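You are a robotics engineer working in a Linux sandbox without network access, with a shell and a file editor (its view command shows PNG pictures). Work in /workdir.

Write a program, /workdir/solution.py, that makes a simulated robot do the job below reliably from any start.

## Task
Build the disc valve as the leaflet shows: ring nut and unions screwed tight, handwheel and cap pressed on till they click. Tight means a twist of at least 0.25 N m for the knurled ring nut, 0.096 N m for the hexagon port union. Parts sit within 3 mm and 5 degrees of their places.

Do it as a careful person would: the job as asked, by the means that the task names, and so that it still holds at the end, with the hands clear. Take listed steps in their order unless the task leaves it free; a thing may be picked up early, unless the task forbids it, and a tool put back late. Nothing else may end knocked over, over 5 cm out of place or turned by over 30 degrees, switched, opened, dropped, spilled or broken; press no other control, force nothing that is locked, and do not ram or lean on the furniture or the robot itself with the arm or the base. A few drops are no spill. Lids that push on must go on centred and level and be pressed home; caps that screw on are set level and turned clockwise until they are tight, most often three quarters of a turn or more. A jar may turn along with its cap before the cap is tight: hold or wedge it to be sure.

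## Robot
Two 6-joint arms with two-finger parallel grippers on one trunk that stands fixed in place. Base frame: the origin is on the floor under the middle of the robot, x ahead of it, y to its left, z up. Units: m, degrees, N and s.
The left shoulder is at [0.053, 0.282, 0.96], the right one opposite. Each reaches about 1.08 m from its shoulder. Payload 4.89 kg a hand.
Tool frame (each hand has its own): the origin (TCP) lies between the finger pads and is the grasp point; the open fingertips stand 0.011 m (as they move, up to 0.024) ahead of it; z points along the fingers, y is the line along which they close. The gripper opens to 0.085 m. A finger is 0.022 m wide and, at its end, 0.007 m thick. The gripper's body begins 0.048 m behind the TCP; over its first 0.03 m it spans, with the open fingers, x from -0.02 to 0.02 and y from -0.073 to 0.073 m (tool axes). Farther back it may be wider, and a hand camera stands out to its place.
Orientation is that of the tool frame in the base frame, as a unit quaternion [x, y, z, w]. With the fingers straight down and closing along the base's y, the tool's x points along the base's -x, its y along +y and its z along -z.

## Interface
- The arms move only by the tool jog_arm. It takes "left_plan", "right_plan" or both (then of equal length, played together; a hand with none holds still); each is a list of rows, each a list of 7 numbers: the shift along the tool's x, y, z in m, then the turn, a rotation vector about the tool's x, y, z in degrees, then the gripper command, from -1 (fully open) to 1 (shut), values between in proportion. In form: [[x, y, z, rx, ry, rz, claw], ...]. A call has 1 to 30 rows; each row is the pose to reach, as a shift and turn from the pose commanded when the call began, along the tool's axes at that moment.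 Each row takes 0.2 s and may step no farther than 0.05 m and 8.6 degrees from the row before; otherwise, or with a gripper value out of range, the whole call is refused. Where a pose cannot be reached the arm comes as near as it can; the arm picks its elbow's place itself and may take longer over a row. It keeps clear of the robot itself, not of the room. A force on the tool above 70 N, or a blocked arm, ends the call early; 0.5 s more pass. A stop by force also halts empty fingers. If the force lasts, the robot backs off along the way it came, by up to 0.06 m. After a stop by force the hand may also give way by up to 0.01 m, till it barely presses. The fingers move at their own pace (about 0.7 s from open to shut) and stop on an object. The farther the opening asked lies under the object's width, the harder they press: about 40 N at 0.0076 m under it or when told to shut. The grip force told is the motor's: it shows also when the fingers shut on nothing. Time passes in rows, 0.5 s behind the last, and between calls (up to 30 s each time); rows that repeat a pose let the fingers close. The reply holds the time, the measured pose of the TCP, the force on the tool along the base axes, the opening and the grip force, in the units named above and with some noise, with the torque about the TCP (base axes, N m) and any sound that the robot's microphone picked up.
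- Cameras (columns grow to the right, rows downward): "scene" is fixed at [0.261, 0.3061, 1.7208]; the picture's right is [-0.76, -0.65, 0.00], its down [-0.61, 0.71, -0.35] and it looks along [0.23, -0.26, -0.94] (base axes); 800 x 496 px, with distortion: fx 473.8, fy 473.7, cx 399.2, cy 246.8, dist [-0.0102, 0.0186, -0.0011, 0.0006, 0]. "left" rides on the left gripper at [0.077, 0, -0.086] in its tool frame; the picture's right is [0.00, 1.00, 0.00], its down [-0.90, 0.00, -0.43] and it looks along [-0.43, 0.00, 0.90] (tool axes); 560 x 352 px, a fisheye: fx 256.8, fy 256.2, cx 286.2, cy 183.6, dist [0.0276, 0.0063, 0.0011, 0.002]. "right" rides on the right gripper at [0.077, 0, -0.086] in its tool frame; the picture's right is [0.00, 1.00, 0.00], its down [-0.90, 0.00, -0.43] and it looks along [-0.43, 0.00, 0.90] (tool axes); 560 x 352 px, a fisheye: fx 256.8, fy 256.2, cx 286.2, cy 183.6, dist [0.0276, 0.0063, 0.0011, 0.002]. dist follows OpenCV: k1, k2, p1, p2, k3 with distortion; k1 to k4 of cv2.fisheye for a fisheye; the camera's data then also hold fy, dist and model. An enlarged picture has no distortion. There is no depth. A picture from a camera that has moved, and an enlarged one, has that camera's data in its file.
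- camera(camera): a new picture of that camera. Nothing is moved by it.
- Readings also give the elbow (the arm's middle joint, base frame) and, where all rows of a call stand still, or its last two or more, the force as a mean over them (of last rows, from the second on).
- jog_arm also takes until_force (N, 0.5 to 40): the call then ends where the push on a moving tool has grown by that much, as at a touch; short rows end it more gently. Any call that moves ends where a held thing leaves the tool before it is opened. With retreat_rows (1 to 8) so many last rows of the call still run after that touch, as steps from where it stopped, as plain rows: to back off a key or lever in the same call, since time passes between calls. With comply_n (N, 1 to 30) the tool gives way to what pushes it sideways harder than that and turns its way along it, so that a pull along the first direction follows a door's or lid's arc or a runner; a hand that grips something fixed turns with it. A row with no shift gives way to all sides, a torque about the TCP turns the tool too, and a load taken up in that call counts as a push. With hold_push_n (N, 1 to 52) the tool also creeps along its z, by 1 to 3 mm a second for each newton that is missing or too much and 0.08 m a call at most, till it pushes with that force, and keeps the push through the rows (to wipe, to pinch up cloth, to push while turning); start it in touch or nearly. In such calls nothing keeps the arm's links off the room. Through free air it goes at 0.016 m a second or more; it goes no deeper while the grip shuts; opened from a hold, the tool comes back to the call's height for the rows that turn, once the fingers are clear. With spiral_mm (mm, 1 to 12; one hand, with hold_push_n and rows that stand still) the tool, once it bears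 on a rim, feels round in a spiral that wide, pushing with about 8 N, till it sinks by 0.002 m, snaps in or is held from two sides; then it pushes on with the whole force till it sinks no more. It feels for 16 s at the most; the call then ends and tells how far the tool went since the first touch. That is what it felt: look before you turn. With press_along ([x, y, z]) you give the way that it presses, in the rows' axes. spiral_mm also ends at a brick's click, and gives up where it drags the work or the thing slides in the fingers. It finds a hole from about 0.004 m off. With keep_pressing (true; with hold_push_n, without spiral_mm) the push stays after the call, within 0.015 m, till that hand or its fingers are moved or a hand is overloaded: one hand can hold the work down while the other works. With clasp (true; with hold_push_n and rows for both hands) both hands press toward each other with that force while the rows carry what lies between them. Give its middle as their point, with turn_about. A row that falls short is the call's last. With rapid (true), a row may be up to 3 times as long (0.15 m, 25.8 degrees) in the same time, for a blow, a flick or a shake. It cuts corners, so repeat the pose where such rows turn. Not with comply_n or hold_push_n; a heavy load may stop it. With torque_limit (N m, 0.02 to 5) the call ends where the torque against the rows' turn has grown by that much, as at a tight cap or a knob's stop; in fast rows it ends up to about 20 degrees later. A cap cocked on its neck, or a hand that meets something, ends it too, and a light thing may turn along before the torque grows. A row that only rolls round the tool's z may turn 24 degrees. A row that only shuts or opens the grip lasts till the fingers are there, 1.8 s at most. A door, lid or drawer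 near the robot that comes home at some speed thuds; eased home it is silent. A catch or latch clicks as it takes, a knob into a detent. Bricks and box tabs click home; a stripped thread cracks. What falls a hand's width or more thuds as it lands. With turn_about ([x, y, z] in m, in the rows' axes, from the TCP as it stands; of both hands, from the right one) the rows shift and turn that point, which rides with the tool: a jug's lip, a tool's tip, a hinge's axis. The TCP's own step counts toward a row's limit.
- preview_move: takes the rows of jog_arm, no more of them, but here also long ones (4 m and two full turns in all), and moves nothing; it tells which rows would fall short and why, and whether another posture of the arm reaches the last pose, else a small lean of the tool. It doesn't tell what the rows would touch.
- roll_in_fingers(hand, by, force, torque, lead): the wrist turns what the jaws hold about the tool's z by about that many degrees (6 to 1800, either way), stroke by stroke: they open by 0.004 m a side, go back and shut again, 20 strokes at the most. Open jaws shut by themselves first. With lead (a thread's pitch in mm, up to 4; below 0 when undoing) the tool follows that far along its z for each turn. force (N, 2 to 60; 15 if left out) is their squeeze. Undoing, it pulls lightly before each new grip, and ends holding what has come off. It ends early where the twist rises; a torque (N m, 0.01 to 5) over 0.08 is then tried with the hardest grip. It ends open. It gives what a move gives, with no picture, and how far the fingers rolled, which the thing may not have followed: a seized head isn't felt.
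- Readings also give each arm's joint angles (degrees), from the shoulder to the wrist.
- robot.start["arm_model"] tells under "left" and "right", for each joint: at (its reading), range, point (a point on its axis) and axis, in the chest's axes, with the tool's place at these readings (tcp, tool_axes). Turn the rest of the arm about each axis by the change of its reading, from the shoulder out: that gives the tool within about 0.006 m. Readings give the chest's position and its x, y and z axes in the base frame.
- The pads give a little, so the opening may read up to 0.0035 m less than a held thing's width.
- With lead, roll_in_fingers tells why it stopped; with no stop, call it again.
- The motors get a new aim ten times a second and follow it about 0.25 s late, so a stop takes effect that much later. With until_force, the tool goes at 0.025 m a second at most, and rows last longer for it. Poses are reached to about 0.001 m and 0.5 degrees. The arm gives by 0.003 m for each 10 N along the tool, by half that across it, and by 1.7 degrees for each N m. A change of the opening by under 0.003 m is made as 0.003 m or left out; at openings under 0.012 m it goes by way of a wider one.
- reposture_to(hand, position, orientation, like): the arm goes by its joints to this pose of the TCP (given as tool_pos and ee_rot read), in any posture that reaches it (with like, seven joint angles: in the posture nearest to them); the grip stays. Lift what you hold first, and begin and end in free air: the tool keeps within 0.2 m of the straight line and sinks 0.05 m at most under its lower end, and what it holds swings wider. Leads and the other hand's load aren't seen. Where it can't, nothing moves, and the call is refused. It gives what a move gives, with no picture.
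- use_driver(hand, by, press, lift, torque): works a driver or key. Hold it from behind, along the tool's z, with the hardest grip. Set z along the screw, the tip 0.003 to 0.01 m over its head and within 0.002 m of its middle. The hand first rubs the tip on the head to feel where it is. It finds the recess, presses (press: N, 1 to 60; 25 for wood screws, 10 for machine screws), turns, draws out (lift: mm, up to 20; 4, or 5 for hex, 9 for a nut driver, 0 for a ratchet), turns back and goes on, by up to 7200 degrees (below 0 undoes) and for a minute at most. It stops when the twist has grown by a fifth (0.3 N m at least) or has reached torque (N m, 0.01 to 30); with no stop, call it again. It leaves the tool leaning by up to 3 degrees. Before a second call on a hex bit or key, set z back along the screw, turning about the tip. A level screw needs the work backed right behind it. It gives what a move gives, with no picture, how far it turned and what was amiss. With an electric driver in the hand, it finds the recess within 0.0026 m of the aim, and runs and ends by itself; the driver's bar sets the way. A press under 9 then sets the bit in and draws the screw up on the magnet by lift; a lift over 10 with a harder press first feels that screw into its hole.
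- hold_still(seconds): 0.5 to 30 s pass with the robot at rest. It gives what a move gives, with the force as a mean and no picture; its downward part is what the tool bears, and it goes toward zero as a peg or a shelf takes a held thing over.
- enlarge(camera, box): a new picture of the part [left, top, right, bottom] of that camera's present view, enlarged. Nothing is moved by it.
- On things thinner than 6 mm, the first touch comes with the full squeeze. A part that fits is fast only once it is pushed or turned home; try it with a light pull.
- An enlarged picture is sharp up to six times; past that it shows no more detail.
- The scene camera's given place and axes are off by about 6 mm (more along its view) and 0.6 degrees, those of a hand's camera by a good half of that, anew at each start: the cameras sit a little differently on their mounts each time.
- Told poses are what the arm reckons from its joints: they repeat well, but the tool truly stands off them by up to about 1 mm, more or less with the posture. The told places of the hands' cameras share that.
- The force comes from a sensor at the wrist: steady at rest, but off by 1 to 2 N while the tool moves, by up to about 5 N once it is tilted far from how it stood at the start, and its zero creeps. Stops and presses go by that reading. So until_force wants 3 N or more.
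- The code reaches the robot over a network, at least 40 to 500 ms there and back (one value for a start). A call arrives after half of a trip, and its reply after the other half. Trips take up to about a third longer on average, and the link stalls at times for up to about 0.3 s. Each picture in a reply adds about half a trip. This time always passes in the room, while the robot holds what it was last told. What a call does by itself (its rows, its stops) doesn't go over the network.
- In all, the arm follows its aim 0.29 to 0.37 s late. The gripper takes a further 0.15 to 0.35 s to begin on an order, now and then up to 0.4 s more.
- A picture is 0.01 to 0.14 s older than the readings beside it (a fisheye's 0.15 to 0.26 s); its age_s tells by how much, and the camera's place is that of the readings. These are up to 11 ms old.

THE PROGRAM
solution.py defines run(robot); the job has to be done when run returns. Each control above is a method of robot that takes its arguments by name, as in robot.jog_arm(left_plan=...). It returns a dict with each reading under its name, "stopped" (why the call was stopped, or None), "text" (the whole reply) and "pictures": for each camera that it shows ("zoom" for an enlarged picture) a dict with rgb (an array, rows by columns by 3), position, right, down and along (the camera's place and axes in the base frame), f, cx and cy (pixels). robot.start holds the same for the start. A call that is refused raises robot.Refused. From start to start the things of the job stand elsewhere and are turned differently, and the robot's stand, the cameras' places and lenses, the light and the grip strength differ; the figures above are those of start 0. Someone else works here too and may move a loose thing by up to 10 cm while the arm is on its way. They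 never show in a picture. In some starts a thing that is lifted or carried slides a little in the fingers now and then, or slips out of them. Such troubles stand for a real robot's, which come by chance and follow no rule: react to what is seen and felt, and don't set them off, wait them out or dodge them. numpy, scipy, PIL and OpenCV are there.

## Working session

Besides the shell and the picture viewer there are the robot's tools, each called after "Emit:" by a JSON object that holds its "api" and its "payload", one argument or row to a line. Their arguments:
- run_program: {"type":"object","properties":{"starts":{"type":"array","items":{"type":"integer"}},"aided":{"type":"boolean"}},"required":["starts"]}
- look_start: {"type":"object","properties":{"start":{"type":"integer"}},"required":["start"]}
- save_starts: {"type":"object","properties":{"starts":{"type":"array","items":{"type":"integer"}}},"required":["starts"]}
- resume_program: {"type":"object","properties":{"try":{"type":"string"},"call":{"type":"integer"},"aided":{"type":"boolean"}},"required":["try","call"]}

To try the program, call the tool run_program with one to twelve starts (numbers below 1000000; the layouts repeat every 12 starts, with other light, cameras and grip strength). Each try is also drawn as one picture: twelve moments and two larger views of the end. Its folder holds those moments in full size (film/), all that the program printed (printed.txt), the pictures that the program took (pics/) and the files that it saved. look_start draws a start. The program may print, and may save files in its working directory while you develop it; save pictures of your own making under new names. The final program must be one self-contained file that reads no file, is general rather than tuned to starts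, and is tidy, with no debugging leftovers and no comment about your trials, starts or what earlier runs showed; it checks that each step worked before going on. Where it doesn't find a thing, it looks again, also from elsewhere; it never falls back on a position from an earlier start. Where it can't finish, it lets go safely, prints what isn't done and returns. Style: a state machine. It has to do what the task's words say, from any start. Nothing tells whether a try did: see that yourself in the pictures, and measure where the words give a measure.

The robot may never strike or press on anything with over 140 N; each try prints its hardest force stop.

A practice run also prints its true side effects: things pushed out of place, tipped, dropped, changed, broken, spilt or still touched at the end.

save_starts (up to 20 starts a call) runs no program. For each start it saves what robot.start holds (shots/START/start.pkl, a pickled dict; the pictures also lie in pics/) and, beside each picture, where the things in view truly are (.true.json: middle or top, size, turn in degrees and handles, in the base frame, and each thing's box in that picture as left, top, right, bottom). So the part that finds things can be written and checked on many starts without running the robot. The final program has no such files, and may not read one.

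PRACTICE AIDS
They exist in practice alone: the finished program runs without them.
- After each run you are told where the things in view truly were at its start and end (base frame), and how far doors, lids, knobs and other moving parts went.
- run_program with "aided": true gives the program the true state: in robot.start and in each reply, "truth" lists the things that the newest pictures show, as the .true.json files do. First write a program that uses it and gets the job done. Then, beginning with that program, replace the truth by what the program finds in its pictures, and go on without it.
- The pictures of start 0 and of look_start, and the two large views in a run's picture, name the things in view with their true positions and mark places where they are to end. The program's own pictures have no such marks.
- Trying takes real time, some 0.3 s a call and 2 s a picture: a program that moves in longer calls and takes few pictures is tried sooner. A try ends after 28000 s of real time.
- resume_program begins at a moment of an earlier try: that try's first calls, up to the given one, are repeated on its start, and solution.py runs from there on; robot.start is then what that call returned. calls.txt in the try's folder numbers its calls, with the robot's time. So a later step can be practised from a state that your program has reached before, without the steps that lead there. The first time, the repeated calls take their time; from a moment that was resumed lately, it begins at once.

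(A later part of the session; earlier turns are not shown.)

```bash
cd /workdir; cat src/g_bench.py src/e_parts.py
```

```text
# ---------------------------------------------------------------- what stands on the bench

def seek_body(view, ground):
    """The pose and score of the valve body in a view straight down on a bench of about that height."""
    poses, fits = stances(BODY.shape, [0], np.arange(-0.08, 0.081, 0.02)), [(None, 0.0)]
    for spot in blue_spots(view, ground + BODY.shape.height):
        spot = spot - BODY.shape.height * UP
        coarse = view.coarse(spot, 3 * MM)
        found = scan(BODY.shape, poses, [coarse], [coarse.edge_maps], spot, 30 * MM, 3 * MM)
        fits.append(best_fit(BODY.shape, [pose for _, pose in found[:4]], [view], [4, 2.5, 1.5, 1],
                             [10, 10, 15, 0.02, 0.02, 3]))
    return max(fits, key=lambda fit: fit[1])


def likeness(kind, pose, views):
    """How far (0 to 1) enough of such a thing at this pose shows in its tint, in the best of the views."""
    if not kind.tint:
        return 1.0
    shares = [(view.tinted(kind.tint) & view.cover(kind.shape, pose)).sum()
              / (cv2.contourArea(view.outline(kind.shape, pose)) + 1) for view in views]
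    return min(1.0, max(shares) / 0.4)


class Thing:
    """One thing of a kind. Its pose is None while it is lost or held."""

    def __init__(self, kind):
        self.kind, self.shape = kind, kind.shape
        self.pose, self.score = None, 0.0
        self.seen_at = None  # where it was before it was lost
        self.doubtful = True  # whether it is lost, or only a faint sight speaks for its pose

    @property
    def middle(self):
        return self.pose @ self.shape.middle


class Bench:
    """The things that the camera has found, and the search for them."""

    ANY_TILT = np.linspace(0, 180, 13)
    LEVEL = [5, 5, 0.1, 0.02, 0.02, 3]  # the slack of a thing that stands flat on the bench top

    def __init__(self, body):
        self.loose = [Thing(kind) for kind in FIXTURES + SMALL_THINGS]
        self.body = self.loose[FIXTURES.index(BODY)]
        self.body.pose = body
        self.top, self.facing = body.p[2], body.R
        self.black = None  # the tints of the kit boards
        self.fitted = []  # their poses are in the body's frame
        self.decoys = []  # (kind, pose) of what looked like a thing from afar, but not from near by
        self.walls = []  # the room is taken to end where the leaflet leans back to
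        self.footholds = [body.p[:2]]  # places that are known to be over the bench top

    def move(self, thing, group=None, pose=None):
        """Takes the thing out of its group, and puts it into another one at this pose."""
        for former in (self.loose, self.fitted):
            if thing in former:
                former.remove(thing)
        if group is not None:
            group.append(thing)
        thing.pose, thing.doubtful = pose, pose is None

    def dismiss(self, thing):
        """Notes that what is at the thing's place is something else."""
        if thing.pose:
            self.decoys.append((thing.kind, thing.pose))
            thing.seen_at = thing.seen_at if thing.doubtful else thing.middle
            thing.pose, thing.doubtful = None, True

    def riders(self, body, *but):
        """The shape and pose of the parts on the valve, with the body at this pose."""
        return [(t.shape, body @ t.pose) for t in self.fitted if body and t not in but]

    def solids(self, *but):
        """The shape and pose of everything that is known."""
        return [(t.shape, t.pose) for t in self.loose if t.pose and t not in but] + self.riders(self.body.pose, *but)

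    def room(self, points, solids, most=20 * MM, floor=True):
        """How far each point is from the solids and the bench top, up to the most."""
        room = np.minimum(points[..., 2] - self.top, most) if floor else np.full(points.shape[:-1], most)
        flat = points.reshape(-1, 3)
        low, high = flat.min(0, initial=9), flat.max(0, initial=-9)
        for shape, pose in solids:
            middle = pose @ shape.middle
            if norm(middle - np.clip(middle, low, high)) < shape.size + most:
                beyond = np.linalg.norm(points - middle, axis=-1) - shape.size
                near = beyond < most
                room[near] = np.minimum(room[near], np.maximum(shape.distance(pose.inv @ points[near]), beyond[near]))
        return room

    def align(self, view, kinds):
        """Corrects the camera of a far view, so that it shows such things where they are known to be."""
        known, seen = [], []
        for thing in (thing for thing in self.loose if thing.pose and thing.kind in kinds):
            pose, score = refine(thing.shape, thing.pose, [view], [4, 2.5, 1.5, 1, 0.6], self.LEVEL, self.solids(thing))
            if score > thing.kind.sure and pose.gap(thing.pose)[0] < 8 * MM:
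                marks = thing.shape.skin[::math.ceil(len(thing.shape.skin) / 8)]
                known += list(thing.pose @ marks)
                seen += list(unit(view.camera.inv @ (pose @ marks)))
        if known:
            view.camera = solve_camera(view.camera, np.array(known), np.array(seen))

    def take_stock(self, views, centre, reach, kinds, wanted=()):
        """Follows the known things of these kinds and seeks the lost ones, the wanted in any pose.

        A thing that shows neither at its place nor as far round it as it may be moved is taken to be hidden.
        """
        for view in views:
            boards = np.any([view.cover(t.shape, t.pose) for t in self.loose if t.pose and t.kind in BOARDS], axis=0)
            if view.black is None and (boards & view.shown).sum() > 3000:
                view.black = self.black = np.median(view.tints[boards & view.shown], axis=0)
        self.facing = self.body.pose.R if self.body.pose else self.facing
        things = [thing for thing in self.loose if thing.kind in kinds]
        for thing in things:
            if thing.pose and any(view.shows(thing.middle) for view in views):
                former, thing.seen_at, thing.pose = thing.pose, thing.middle, None
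                fits = [self.fit(thing.kind, former, views)]
                if fits[0][0] < thing.score - 0.1 or thing.kind in SUPPORTS:
                    fits += [self.fit(thing.kind, former.shifted(5 * MM * level(60 * k)), views) for k in range(6)]
                self.adopt([thing], fits)
                self.seek([thing], views, thing.seen_at, 0.11, wanted)
                if not thing.pose and thing is not self.body:
                    thing.pose, thing.score = former, 0.0
        self.seek(things, views, centre, reach, wanted)

    def seek(self, things, views, centre, reach, wanted):
        """Seeks the lost ones of these things: the unions last, as any small clutter looks like them."""
        for unions, any_pose in itertools.product((False, True), repeat=2):
            lost = [thing for thing in things if not thing.pose and (thing.kind is UNION) == unions
                    and (thing.kind in wanted or not any_pose)]
            tilts = self.ANY_TILT if any_pose else [UNION.lying * unions]
            self.adopt(lost, [self.fit(kind, guess, views) for kind in dict.fromkeys(thing.kind for thing in lost)
                              for guess in self.guesses(kind, tilts, views, centre, reach, BOARDS)])

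    def suspect(self, thing, views, centre, reach, count):
        """Gives a lost thing a pose that is worth a closer look, another one at each count.

        By turns that is where it was lost or a place on the valve near there, and its best fit, however poor.
        """
        if count % 2 == 0 and self.body.pose and thing.seen_at is not None:
            places = [thing.seen_at] + [self.body.pose @ [x * MM, 0, 0] for x in (0, -50, 50)]
            places = [place for place in places if norm((place - thing.seen_at)[:2]) < 0.11]
            places.sort(key=lambda place: norm((place - thing.seen_at)[:2]))
            pose = Pose(None, places[count // 2 % len(places)]).at_height(self.top)
            while self.room(pose @ thing.shape.surface, self.solids(), floor=False).min() < 0:
                pose = pose.shifted(4 * MM * UP)
            thing.pose = pose
        else:
            guesses = self.guesses(thing.kind, self.ANY_TILT, views, centre, reach, SUPPORTS)
            self.adopt([thing], [self.fit(thing.kind, guess, views) for guess in guesses
                                 if self.inland(guess.p) > -40 * MM], 0.4)

    def inland(self, point):
        """How far the point lies within the outline of the footholds; below 0 outside."""
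        return cv2.pointPolygonTest(cv2.convexHull(np.float32(self.footholds)), point[:2].tolist(), True)

    def guesses(self, kind, tilts, views, centre, reach, supports):
        """Poses at which the views show edges like those of this kind that nothing known explains."""
        shape, large, ground = kind.shape, kind in FIXTURES, np.array([*centre[:2], self.top])
        step = 3 * MM if large else 1.3 * MM
        below = [thing for thing in self.loose if thing.pose and thing.kind in supports and not large]
        known = self.solids(*below) + [(shape, pose) for other, pose in self.decoys if other is kind]
        coarse, maps = [view.coarse(ground, 1.1 * step) for view in views], []
        for view, small in zip(views, coarse):
            gate = cv2.dilate(np.uint8(view.tinted(kind.tint)), np.ones((11, 11)))
            gate = cv2.resize(gate, small.shown.shape[::-1], interpolation=cv2.INTER_NEAREST) > 0
            for other, pose in known:
                gate &= ~small.cover(other, pose) & ~small.tracing(other, pose, 2.8 * MM)
            maps.append(small.edge_maps * gate)
        poses = stances(shape, tilts, np.arange(0, max((t.shape.height for t in below), default=0) + MM, 8 * MM))
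        if max(tilts) > 0:
            unexplained = [layers * ~np.any([view.tracing(t.shape, t.pose, 2.8 * MM) for t in below], axis=0)
                           for view, layers in zip(coarse, maps)]
            return [pose for spot in busy_spots(coarse, unexplained, min(shape.size, 25 * MM), ground, reach, 4)
                    for pose in distinct(scan(shape, poses, coarse, maps, spot, shape.size, step), 6)]
        count = 1 if large else math.ceil(reach / 0.06)
        middles = ((np.arange(count) + 0.5) * 2 / count - 1) * reach
        found = [pair for x, y in itertools.product(middles, middles)
                 for pair in scan(shape, poses, coarse, maps, ground + [x, y, 0], reach / count, step)[:3]]
        return [pose for _, pose in sorted(found, key=lambda pair: -pair[0])[:10]]

    def fit(self, kind, guess, views):
        """The guess refined, and a score for how well edges and tint agree with the kind."""
        if kind is BODY and angle(guess.R[:, 0], self.facing[:, 0]) > 90:
            guess = guess @ Pose(turn(UP, 180))
        slack, others = [3, 3, 6, 6, 6, 10], self.solids() + self.riders(kind is BODY and guess)
        if kind in FIXTURES:
            guess, slack = Pose(turn(UP, heading(guess.R[:, 0])), guess.p).at_height(self.top), self.LEVEL
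        pose, score = refine(kind.shape, guess, views, [2.5, 1.5, 1, 0.6], slack, others)
        return score * likeness(kind, pose, views), kind, pose

    def adopt(self, things, fits, strictness=1.0):
        """Gives the lost things fits that rest on something: the best first, and those near where they were."""
        def stray(thing, pose):
            return 0 if thing.seen_at is None else norm(pose @ thing.shape.middle - thing.seen_at)

        pairs = [(thing, score, pose) for thing in things for score, kind, pose in fits
                 if kind is thing.kind and score > strictness * kind.sure]
        for thing, score, pose in sorted(pairs, key=lambda pair: 0.5 * stray(pair[0], pair[2]) - pair[1]):
            kind = thing.kind
            if not thing.pose and (kind in FIXTURES or self.rests(thing, pose)):
                thing.pose, thing.score = pose, score
                thing.doubtful = score < 0.42 and (thing.doubtful or stray(thing, pose) > 10 * MM)
                if kind in SUPPORTS:
                    self.footholds += list((pose @ kind.shape.skin)[::8, :2])
                elif kind is LEAFLET:
                    self.walls = self.walls or [(WALL, pose @ Pose(None, [0, 0.21, -1]))]
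                elif score > 0.4 and kind is not UNION:
                    self.footholds.append(thing.middle[:2])

    def rests(self, thing, pose):
        """Whether at this pose the thing would lie on something, and in nothing."""
        shape = thing.shape
        rivals = [(t.shape, t.pose) for t in self.loose if t.pose and t.kind not in FIXTURES and t is not thing]
        rivals += [rider for rider in self.riders(self.body.pose) if rider[0] is shape]
        crowded = any(norm(at @ other.middle - pose @ shape.middle) < 0.5 * (other.size + shape.size)
                      for other, at in rivals)
        return not crowded and abs(self.room(pose @ shape.skin, self.solids(thing)).min()) < 6 * MM

    def close_fit(self, thing, views, reach):
        """The pose and score of the thing in close views, within reach of where it was thought to be."""
        shape, others = thing.shape, self.solids(thing)
        for view in views:  # the hand's shadow falls into close views, so any lightness passes there
            view.black = None if self.black is None else self.black * [0, 1, 1]

        def attempt(guesses, tilt=8):
            fits = [refine(shape, guess, views, [1.5, 1, 0.6, 0.4, 0.25], [3, 3, 3, tilt, tilt, 8], others)
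                    for guess in guesses]
            return max(((pose, score * likeness(thing.kind, pose, views) * self.rests(thing, pose)
                         * any(view.shows(pose @ shape.middle) for view in views))
                        for pose, score in fits), key=lambda fit: fit[1])

        def search(heights, reach, known):
            coarse = [view.coarse(ground, 1 * MM) for view in views]
            maps = [view.edge_maps * ~np.any([view.tracing(*solid, 1.2 * MM) for solid in known], axis=0)
                    for view in coarse]
            found = scan(shape, stances(shape, self.ANY_TILT, heights), coarse, maps, ground, reach, 1 * MM)
            return distinct([pair for pair in found[:150] if self.rests(thing, pair[1])], 10)

        ground = np.array([*thing.middle[:2], self.top])
        pose, score = attempt([thing.pose])
        if score < 0.55 or angle(pose.z, UP) > 8:
            heights = [0] + [t.shape.height for t in self.loose if t.pose and t.kind in SUPPORTS
                             and t.shape.distance(t.pose.inv @ ground) < reach]
            heights.append(max((thing.pose @ shape.skin)[:, 2].min() - self.top, 0))
            heights = np.unique(np.round(np.array(heights) / (4 * MM))) * 4 * MM
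            pose, score = attempt([pose] + search(heights, reach, []))
        if score < thing.kind.sure + 0.15:  # it may lean on something, or lie on the valve
            near = [(other, at) for other, at in others
                    if other is not LEAFLET.shape and other.distance(at.inv @ ground) < 2 * reach]
            highest = max([(at @ other.skin)[:, 2].max() - self.top for other, at in near], default=0)
            pose, score = attempt([pose] + search(np.arange(0, highest + 3 * MM, 5 * MM), 1.4 * reach, near))
        if thing.kind is UNION:  # it may be the other way round, or lie on a flat of its hexagon
            flats = [turn(UP, heading(pose.z) + end) @ turn([0, 1, 0], 90) @ turn(UP, 30) for end in (0, 180)]
            flat = attempt([Pose(R, pose @ shape.middle - R @ shape.middle + side * MM * axis)
                            for R in flats for axis in R.T for side in (-1.5, 1.5)], 0.02)
            upended = pose @ Pose(turn([1, 0, 0], 180), 24 * MM * UP)
            pose, score = max(flat, attempt([pose, upended, flat[0]]), key=lambda fit: fit[1])
        if thing.kind is SEAT and pose.z[2] < 0:
            pose = pose.turned(turn(pose.R[:, 0], 180), pose @ shape.middle)
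        for tilt in (0, thing.kind.lying, 180):
            axis = tipped(pose.z, tilt)
            if angle(axis, pose.z) < 5:
                guess = pose.turned(turn_onto(pose.z, axis), pose @ shape.middle)
                settled = refine(shape, guess, views, FINE, [2, 2, 2, 0.02, 0.02, 5], others)
                pose = settled[0] if settled[1] > score - 0.05 else pose
        return pose, score

    def follow_neighbours(self, thing, views):
        """Corrects the poses of what stands next to the thing, from close views of it."""
        for other in self.loose:
            if (other.pose and other is not thing and other.kind not in (LEAFLET, BODY)
                    and other.shape.distance(other.pose.inv @ thing.middle) < 38 * MM):
                slack = [1.5, 1.5, 0.1, 0.02, 0.02, 0.2] if other.kind in FIXTURES else [1.5, 1.5, 1.5, 3, 3, 3]
                pose, score = refine(other.shape, other.pose, views, [2.5, 1.5, 1, 0.6], slack, self.solids(other))
                if score > other.kind.sure + 0.1:
                    other.pose = pose

    def follow_body(self, view):
        """Corrects the body's pose from a close view; tells whether the body was about where expected."""
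        body = self.body
        guesses = [body.pose.turned(turn(UP, change), body.pose.p) for change in (0, -6, 6, -14, 14)]
        pose, score = best_fit(body.shape, guesses, [view], [3, 2] + FINE, [3, 3, 0.2, 0.02, 0.02, 3],
                               self.solids(body))
        if score > BODY.sure:
            body.pose = Pose(turn(UP, heading(pose.R[:, 0])), pose.p).at_height(self.top)
        return score > BODY.sure

    def follow_part(self, part, view, place, heights):
        """Measures how the part sits at that place of the valve; tells whether it is there, and upright."""
        body, shape = self.body.pose, part.shape
        guesses = [body @ Pose(turn(UP, spin), [place, 0, height * MM]) for height in heights
                   for spin in np.arange(0, shape.period or 1, 10)]
        attempt = lambda tilt: best_fit(shape, guesses, [view], FINE, [0.3, 0.3, 6, tilt, tilt, 10], self.solids(part))
        pose, score = attempt(3)
        if angle(pose.z, UP) > 2 and (upright := attempt(0.3))[1] > score - 0.05:
            pose, score = upright
        pose = body.inv @ pose
        seen = score > part.kind.sure + 0.1 and norm(pose.p[:2] - [place, 0]) < 2 * MM and angle(pose.z, UP) < 8
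        if seen:
            part.pose = pose
        return seen


# ---------------------------------------------------------------- the kit

@dataclasses.dataclass(frozen=True, eq=False)
class Kind:
    """A sort of thing on the bench. Lengths are in mm.

    tint tells from a pixel's lightness, warmth and greenness, each compared with the black kit
    boards, whether it may belong to such a thing. sure is the least score that counts as seen.
    """

    name: str
    shape: object
    tint: object = None
    sure: float = 0.4
    lying: float = 90.0  # the tilt at which it lies on its side
    steady: float = 24.0  # the tilt from which it safely drops onto its foot
    hold: tuple = ()  # its width where the fingers take it from above, and their tips' height on it
    bands: tuple = ()  # (width, from height, to height) where it can be pinched from the side
    entry: float = 0.0  # its foot's height above the bench where it meets the valve,
    let_go: float = 0.0  # where the fingers have to leave it,
    home: float = 0.0  # and where it belongs
    pitch: float = 0.0  # of its thread
    wrench: tuple = ()  # like hold, for the last twist
    twist: float = 0.0  # the torque (N m) that it gets then
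    press: tuple = ()  # the opening of the fingers that push it home, and their force in N


def white(light, warm, green):
    return (light > 0.5) & (warm < 0.3) & (abs(green) < 0.08)


def nickel(light, warm, green):
    return (abs(green) < 0.09) & (warm < 0.45) & ((light > 0.65) | (light + 3 * warm > 0.15))


LEAFLET = Kind("leaflet", Leaflet(), sure=0.33)
BODY = Kind("valve body", Body())
CASE = Kind("gauge case", Case(), sure=0.45)
LARGE_BOARD = Kind("large board", Slab(200, 138, 16, holes=((68, 38.3, 5.5),), rings=(
    (-68, 38.3, 20.5), (0, 38.3, 23), (68, 38.3, 20.5), (-66, -34.7, 29.6), (3, -34.7, 15.5), (69, -34.7, 24.5))))
SMALL_BOARD = Kind("small board", Slab(164, 60, 16, holes=((-56, 0, 7), (0, 0, 7), (56, 0, 10.5)),
                                       rings=((-56, 0, 12.5), (0, 0, 12.5), (56, 0, 14.5))))
RING_GAUGE = Kind("ring gauge", Turned([(10.4, 0), (24, 0), (24, 21), (23.1, 22), (10.4, 22)], smooth=(1, 2)), white)
PLUG_GAUGE = Kind("plug gauge", Turned([(0, 0), (10, 0), (10, 24), (9.5, 25), (8.7, 25), (8.7, 71), (10, 71),
                                        (10, 79), (9.1, 80), (0, 80)], smooth=(1, 2, 4, 7)), sure=0.35)
SEAT = Kind("seat", Turned([(6, 0), (17, 0), (18, 1), (18, 9), (17, 10), (6, 10), (5.2, 9.2), (5.2, 0.8)]),
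            white, hold=(36, 4.5), bands=((36, 1, 9),), entry=38, let_go=34.3, home=16, press=(0, 8))
SPINDLE = Kind("spindle", Turned([(0, 0), (4, 0), (5, 1), (5, 8), (17.4, 8), (18, 8.6), (18, 11.4), (17.4, 12),
                                  (6, 12), (6, 53.1), (5.1, 54), (4.5, 54), (4.5, 65), (3.5, 66), (0, 66)]),
               lambda light, warm, green: (light > 0.12) & (warm < 0.3) & (abs(green) < 0.08), sure=0.38,
               lying=106, steady=-1, hold=(12, 40), bands=((12, 34, 50), (36, 8.6, 11.4)),
               entry=38, let_go=18, home=18, press=(0, 8))
BEARING = Kind("bearing", Turned([(7.2, 0), (12.6, 0), (13, 0.4), (13, 1.6), (12.6, 2), (8.5, 2), (8.5, 13.2),
                                  (7.7, 14), (6.7, 14), (6.2, 13.5), (6.2, 1)]),
               lambda light, warm, green: (warm > 0.12) & (abs(green) < 0.12), sure=0.35, lying=112,
               hold=(17, 4), bands=((17, 6, 13), (26, 0.4, 1.6)), entry=84, let_go=35, home=30)
BONNET = Kind("bonnet", Turned([(9.7, 0), (17, 0), (18, 1), (18, 5), (20.1, 5), (20.5, 5.4), (20.5, 8.6),
                                (20.1, 9), (12, 9), (12, 28.2), (11.2, 29), (6.75, 29), (6.25, 28.5), (6.25, 13),
                                (8.7, 13), (8.7, 1)]),
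              lambda light, warm, green: (green > 0.07) & (warm > 0.05), lying=114,
              hold=(24, 12), bands=((24, 19, 28), (41, 5.4, 8.6)), entry=84, let_go=33, home=33, press=(15, 10))
NUT = Kind("ring nut", Turned([(23.9, 0), (26.15, 0), (26.8, 0.8), (26.8, 13.4), (26.15, 14.2), (14.15, 14.2),
                               (13.35, 13.4), (13.35, 10), (23.1, 10), (23.1, 0.8)], smooth=(2, 3)),
           nickel, hold=(53.6, 3), bands=((53.6, 1, 13),), entry=84, let_go=37.5, home=33,
           pitch=1.5, wrench=(53.6, 3), twist=0.37)
UNION = Kind("port union", Union(), nickel, sure=0.22, steady=0, hold=(12.6, 19), bands=((19.6, 7.7, 16.3),),
             entry=24, let_go=22.4, home=17, pitch=1.337, wrench=(17, 10), twist=0.16)
HANDWHEEL = Kind("handwheel", Handwheel(), lambda light, warm, green: green < -0.17,
                 hold=(42.5, 6), bands=((43, 1, 18),), entry=84, let_go=73.2, home=72, press=(8, 33))
CAP = Kind("cap", Turned([(0, 0), (9.2, 0), (10, 0.8), (10, 5.8), (12, 5.8), (12, 13.9), (11, 15.1), (0, 15.1)]),
           white, hold=(24, 7), bands=((24, 6, 14), (20, 1, 5)), entry=91, let_go=87.5, home=86.5, press=(6, 17))

WALL = Slab(4000, 100, 3000)
BERTH = Turned([(0, 30), (17, 30), (17, 87), (0, 87)])  # given to the plug gauge, which a light touch would topple
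BOARDS = (LARGE_BOARD, SMALL_BOARD)
SUPPORTS = (BODY, CASE, *BOARDS)
FIXTURES = (LEAFLET, *SUPPORTS)
SMALL_THINGS = (HANDWHEEL, BONNET, RING_GAUGE, NUT, SEAT, SPINDLE, BEARING, PLUG_GAUGE, CAP, UNION, UNION)
STEPS = ((SEAT, 0), (SPINDLE, 0), (BEARING, 0), (BONNET, 0), (NUT, 0),
         (UNION, -Body.PORT), (UNION, Body.PORT), (HANDWHEEL, 0), (CAP, 0))
```

```bash
cd /workdir; cat src/f_hand.py src/a_base.py
```

```text
# ---------------------------------------------------------------- one arm with its gripper and camera

def camera_of(picture):
    axes = np.stack([picture["right"], picture["down"], picture["along"]], 1)
    return Pose(Rotation.from_matrix(axes).as_matrix(), picture["position"])


class Hand:
    """Turns poses into rows for one arm, and keeps its latest readings."""

    WIDEST = 0.085

    def __init__(self, robot, side):
        self.robot, self.side = robot, side
        self.linkage = Linkage(robot.start, side)
        self.clicks = self.knocks = 0
        self.note(robot.start)
        self.lens = robot.start["pictures"][side]
        self.told_mount = self.mount = self.pose.inv @ camera_of(self.lens)
        self.claw = -1.0
        self.idle_force, self.idle_torque = self.force, self.torque
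        self.load = self.held = None  # the shape in the fingers, and its pose in the tool frame

    def note(self, reply):
        side = self.side
        self.pose = Pose(Rotation.from_quat(reply[side + "_ee_rot"]).as_matrix(), reply[side + "_tool_pos"])
        self.opening = reply[side + "_opening"]
        self.force = np.array(reply.get(side + "_mean force", reply[side + "_contact_force"]))
        self.torque = np.array(reply[side + "_wrist_torque"])
        self.stopped = reply.get("stopped")
        self.knocks += bool(re.search(r"passed its limit|blocked", self.stopped or ""))
        self.clicks += bool(re.search(r"heard:.*(snap|click)", reply.get("text", "")))

    @property
    def yaw(self):
        return heading(self.pose.R[:, 1]) - 90

    def play(self, poses, **options):
        """Runs through the poses, a row each; tells whether the arm got to the end unstopped."""
        base = self.pose
        for first in range(0, len(poses), 30):
            steps = [base.inv @ pose for pose in poses[first:first + 30]]
            rows = [[*step.p.tolist(), *Rotation.from_matrix(step.R).as_rotvec(degrees=True).tolist(), self.claw]
                    for step in steps]
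            self.note(self.robot.jog_arm(**{self.side + "_plan": rows}, **options))
            base = base @ steps[-1]
            distance, degrees = base.gap(self.pose)
            if self.stopped or distance > 20 * MM or degrees > 10:
                return False
        return "hold_push_n" in options or (distance < 5 * MM and degrees < 3)

    def way_to(self, goal, step, start=None):
        """Poses straight to the goal, rolling the way that keeps the wrist within its range."""
        start = start or self.pose
        for laps in (0, 1, -1):
            poses = start.line_to(goal, step, 8.0, laps)
            if np.abs(np.diff(self.linkage.solve([start] + poses)[0], axis=0)).max() < 45:
                return poses
        return None

    def glide(self, goal, step=0.02, rest=0, **options):
        poses = self.way_to(goal, step)
        return poses is not None and self.play(poses + [goal] * rest, **options)

    def rise(self, by):
        """Goes straight up; where the hand has pressed, that takes more than one try."""
        goal = self.pose.shifted(by * UP)
        return any(self.glide(goal, 10 * MM) for _ in range(3))

    def feel_towards(self, goal, force):
        """Creeps to the goal; tells whether it touched something on the way."""
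        return not self.glide(goal, 3 * MM, until_force=force)

    def rolls(self, degrees, step):
        """Poses that roll the tool clockwise about its own axis."""
        count = max(1, math.ceil(abs(degrees) / step))
        return [self.pose @ Pose(turn(UP, degrees * (k + 1) / count)) for k in range(count)]

    def grip(self, opening):
        claw = float(np.clip(1 - 2 * opening / self.WIDEST, -1, 1))
        if abs(claw - self.claw) > 1e-3:
            self.claw = claw
            self.play([self.pose])

    def let_go(self, opening):
        self.grip(opening)
        self.load = self.held = None

    def carrying(self, goal, R):
        """The tool pose, turned as little from R as may be, that has the load's axis and middle at the goal's."""
        R = turn_onto(R @ self.held.z, goal.z) @ R
        return Pose(R, goal @ self.load.middle - R @ (self.held @ self.load.middle))

    def bear_down(self, force, **options):
        """Pushes down with this force, yielding to what pushes the fingers aside; tells whether it bears."""
        for share in (0.5, 1, 1):
            aside = 0.15 * MM * (self.force - self.idle_force) * [1, 1, 0] * (share > 0.5)
            self.play([self.pose.shifted(aside)] * 7, hold_push_n=share * force,
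                      press_along=(-self.pose.R[2]).tolist(), **options)
        return (self.force - self.idle_force)[2] > 0.6 * force

    def rest(self):
        self.note(self.robot.hold_still(seconds=0.5))

    def tare(self, count=1):
        """Notes what the wrist's sensor reads in free air, as the mean of so many readings."""
        readings = []
        for _ in range(count):
            self.rest()
            readings.append((self.force, self.torque))
        self.idle_force, self.idle_torque = np.mean(readings, axis=0)

    @property
    def twist(self):
        """The clockwise torque that the upright hand exerts."""
        return (self.torque - self.idle_torque)[2]

    def twist_to(self, torque, **options):
        """Turns clockwise in small steps until three readings show that torque; tells whether they about do."""
        twists = [0.0] * 3
        while len(twists) < 30 and sorted(twists)[-3] < torque:
            step = 5.5 * torque if twists[-1] < torque else 0.2
            require(self.play(self.rolls(step, step) * 4, **options), "the hand was stopped in turning")
            twists.append(self.twist)
        return sorted(twists)[-3] > 0.87 * torque

    def snap(self, point, radius):
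        """An enlarged picture of the ball round the point."""
        frame, camera = np.array(self.lens["rgb"].shape[1::-1]), self.pose @ self.mount
        half = self.lens["f"] * math.atan(radius / norm(point - camera.p))
        half = int(np.clip(half, frame[0] / 14, frame[1] / 2))
        middle = np.clip(np.round(to_pixels(self.lens, camera.inv @ point)), half, frame - half).astype(int)
        box = [*(middle - half).tolist(), *(middle + half).tolist()]
        picture = self.robot.enlarge(camera=self.side, box=box)["pictures"]["zoom"]
        self.pose = Pose(camera_of(picture).R @ self.told_mount.R.T, self.pose.p)
        return picture

    def blockers(self):
        load = [(self.load, self.pose @ self.held)] if self.load else []
        return [(gripper(self.opening), self.pose), *load]

    def view(self, point, radius):
        picture = self.snap(point, radius)
        return View(picture["rgb"], picture["f"], (picture["cx"], picture["cy"]), self.pose @ self.mount,
                    self.blockers())

    def map_view(self, point, reach, pixel_size):
        """A view straight down on the square round the point; a fine one is made of four pictures."""
        if 2 * reach / pixel_size < 600:
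            pictures = [self.snap(point, reach)]
        else:
            pictures = [self.snap(point + 0.62 * reach * level(self.yaw + 45 + 90 * k), 0.53 * reach)
                        for k in range(4)]
        view = overhead(pictures, self.pose @ self.mount, point, reach, pixel_size)
        view.blockers = self.blockers()
        return view

    def viewpoint(self, point, yaw, lean, distance):
        """The tool pose that has the point in the middle of the picture."""
        camera = Pose(tool_axes(yaw, lean)) @ self.mount
        return Pose(tool_axes(yaw, lean), point - distance * camera.z - camera.p)

    def lookout(self, point, yaw, aside=0.0):
        """The tool pose from which the camera overlooks the bench round the point."""
        eye = point + 0.54 * UP + 0.03 * level(yaw) + aside * level(yaw + 90)
        return Pose(tool_axes(yaw, -10), eye - tool_axes(yaw, -10) @ self.mount.p)

    def yaw_for_wrist(self, point, degrees):
        """The yaw at which the upright tool has its wrist that far clockwise of the middle of its range."""
        yaws = np.arange(0, 360, 2.0)
        wrist = self.linkage.solve([Pose(tool_axes(yaw), point) for yaw in yaws])[0][:, 5]
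        return yaws[np.abs(self.linkage.roll_sign * (wrist - self.linkage.limits[5].mean()) - degrees).argmin()]

    def parked(self, swing):
        """The tool pose with the arm drawn straight back from how it began, and swung outwards by so many degrees."""
        base = self.linkage.points[0]
        yaw = heading(self.linkage.axes[1]) - 90 + np.sign(base[1]) * swing
        return Pose(tool_axes(yaw), base + 0.27 * level(yaw) + self.linkage.offsets[2] * level(yaw + 90) + 0.23 * UP)
"""Builds the disc valve of the leaflet. One hand finds and fits the parts; the other steadies the body."""
import collections
import dataclasses
import functools
import itertools
import math
import re

import cv2
import numpy as np
from scipy import ndimage, optimize
from scipy.spatial.transform import Rotation

MM = 0.001
UP = np.array([0.0, 0.0, 1.0])


class Trouble(Exception):
    """A step did not go as planned; the state machine decides what follows."""


def require(condition, complaint):
    if not condition:
        raise Trouble(complaint)


# ---------------------------------------------------------------- geometry

def unit(v):
    v = np.asarray(v, float)
    return v / np.maximum(np.linalg.norm(v, axis=-1, keepdims=True), 1e-12)


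def norm(v):
    return float(np.linalg.norm(v))


def angle(a, b):
    """Degrees between two directions."""
    return math.degrees(math.acos(np.clip(unit(a) @ unit(b), -1, 1)))


def heading(v):
    return math.degrees(math.atan2(v[1], v[0]))


def level(degrees):
    """The horizontal unit vector with this heading."""
    return np.array([math.cos(math.radians(degrees)), math.sin(math.radians(degrees)), 0.0])


def wrap(degrees, period=360.0):
    return (degrees + period / 2) % period - period / 2


def turn(axis, degrees):
    return Rotation.from_rotvec(unit(axis) * degrees, degrees=True).as_matrix()


def turn_onto(a, b):
    """The shortest rotation that takes direction a to direction b."""
    axis = np.cross(a, b)
    if norm(axis) < 1e-9:
        axis = np.cross(a, [1.0, 0.3, 0.1])
    return turn(axis, angle(a, b))


def tipped(axis, tilt):
    """The direction that leans the same way as the axis, but by this tilt from the vertical."""
    return math.cos(math.radians(tilt)) * UP + math.sin(math.radians(tilt)) * level(heading(axis))


def tool_axes(yaw, lean=0.0):
    """Fingers down and camera facing the heading yaw; a positive lean raises the fingers that way."""
    return turn(UP, yaw) @ turn([0, 1, 0], -lean) @ np.diag([-1.0, 1.0, -1.0])


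class Pose:
    """A rigid frame: axes R (columns) and origin p."""

    def __init__(self, R=None, p=None):
        self.R = np.eye(3) if R is None else np.array(R, float)
        self.p = np.zeros(3) if p is None else np.array(p, float)

    def __matmul__(self, other):
        if isinstance(other, Pose):
            return Pose(self.R @ other.R, self.R @ other.p + self.p)
        return np.asarray(other, float) @ self.R.T + self.p

    @property
    def inv(self):
        return Pose(self.R.T, -self.R.T @ self.p)

    @property
    def z(self):
        return self.R[:, 2]

    def shifted(self, by):
        return Pose(self.R, self.p + by)

    def at_height(self, z):
        return Pose(self.R, [*self.p[:2], z])

    def turned(self, R, about):
        return Pose(R @ self.R, about + R @ (self.p - about))

    def nudged(self, step):
        """Shifted by step[:3] and turned about its origin by the rotation vector step[3:] (radians)."""
        return Pose(Rotation.from_rotvec(step[3:]).as_matrix() @ self.R, self.p + step[:3])

    def gap(self, other):
        """Distance and angle (degrees) to another pose."""
        return norm(other.p - self.p), math.degrees(Rotation.from_matrix(self.R.T @ other.R).magnitude())

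    def line_to(self, other, step, step_degrees, laps=0):
        """Poses on the straight way to another pose, that one included, with extra laps about z."""
        local = self.R.T @ other.R
        swing = turn_onto(UP, local[:, 2])
        roll = heading((swing.T @ local)[:, 0]) + 360 * laps
        swing = Rotation.from_matrix(swing).as_rotvec(degrees=True)
        count = max(1, math.ceil(norm(other.p - self.p) / step),
                    math.ceil(math.hypot(norm(swing), roll) / step_degrees))
        shares = np.arange(1, count + 1) / count
        turns = (Rotation.from_rotvec(np.outer(shares, swing), degrees=True)
                 * Rotation.from_rotvec(np.outer(shares, UP * roll), degrees=True)).as_matrix()
        return [Pose(self.R @ R, self.p + s * (other.p - self.p)) for s, R in zip(shares, turns)]
```

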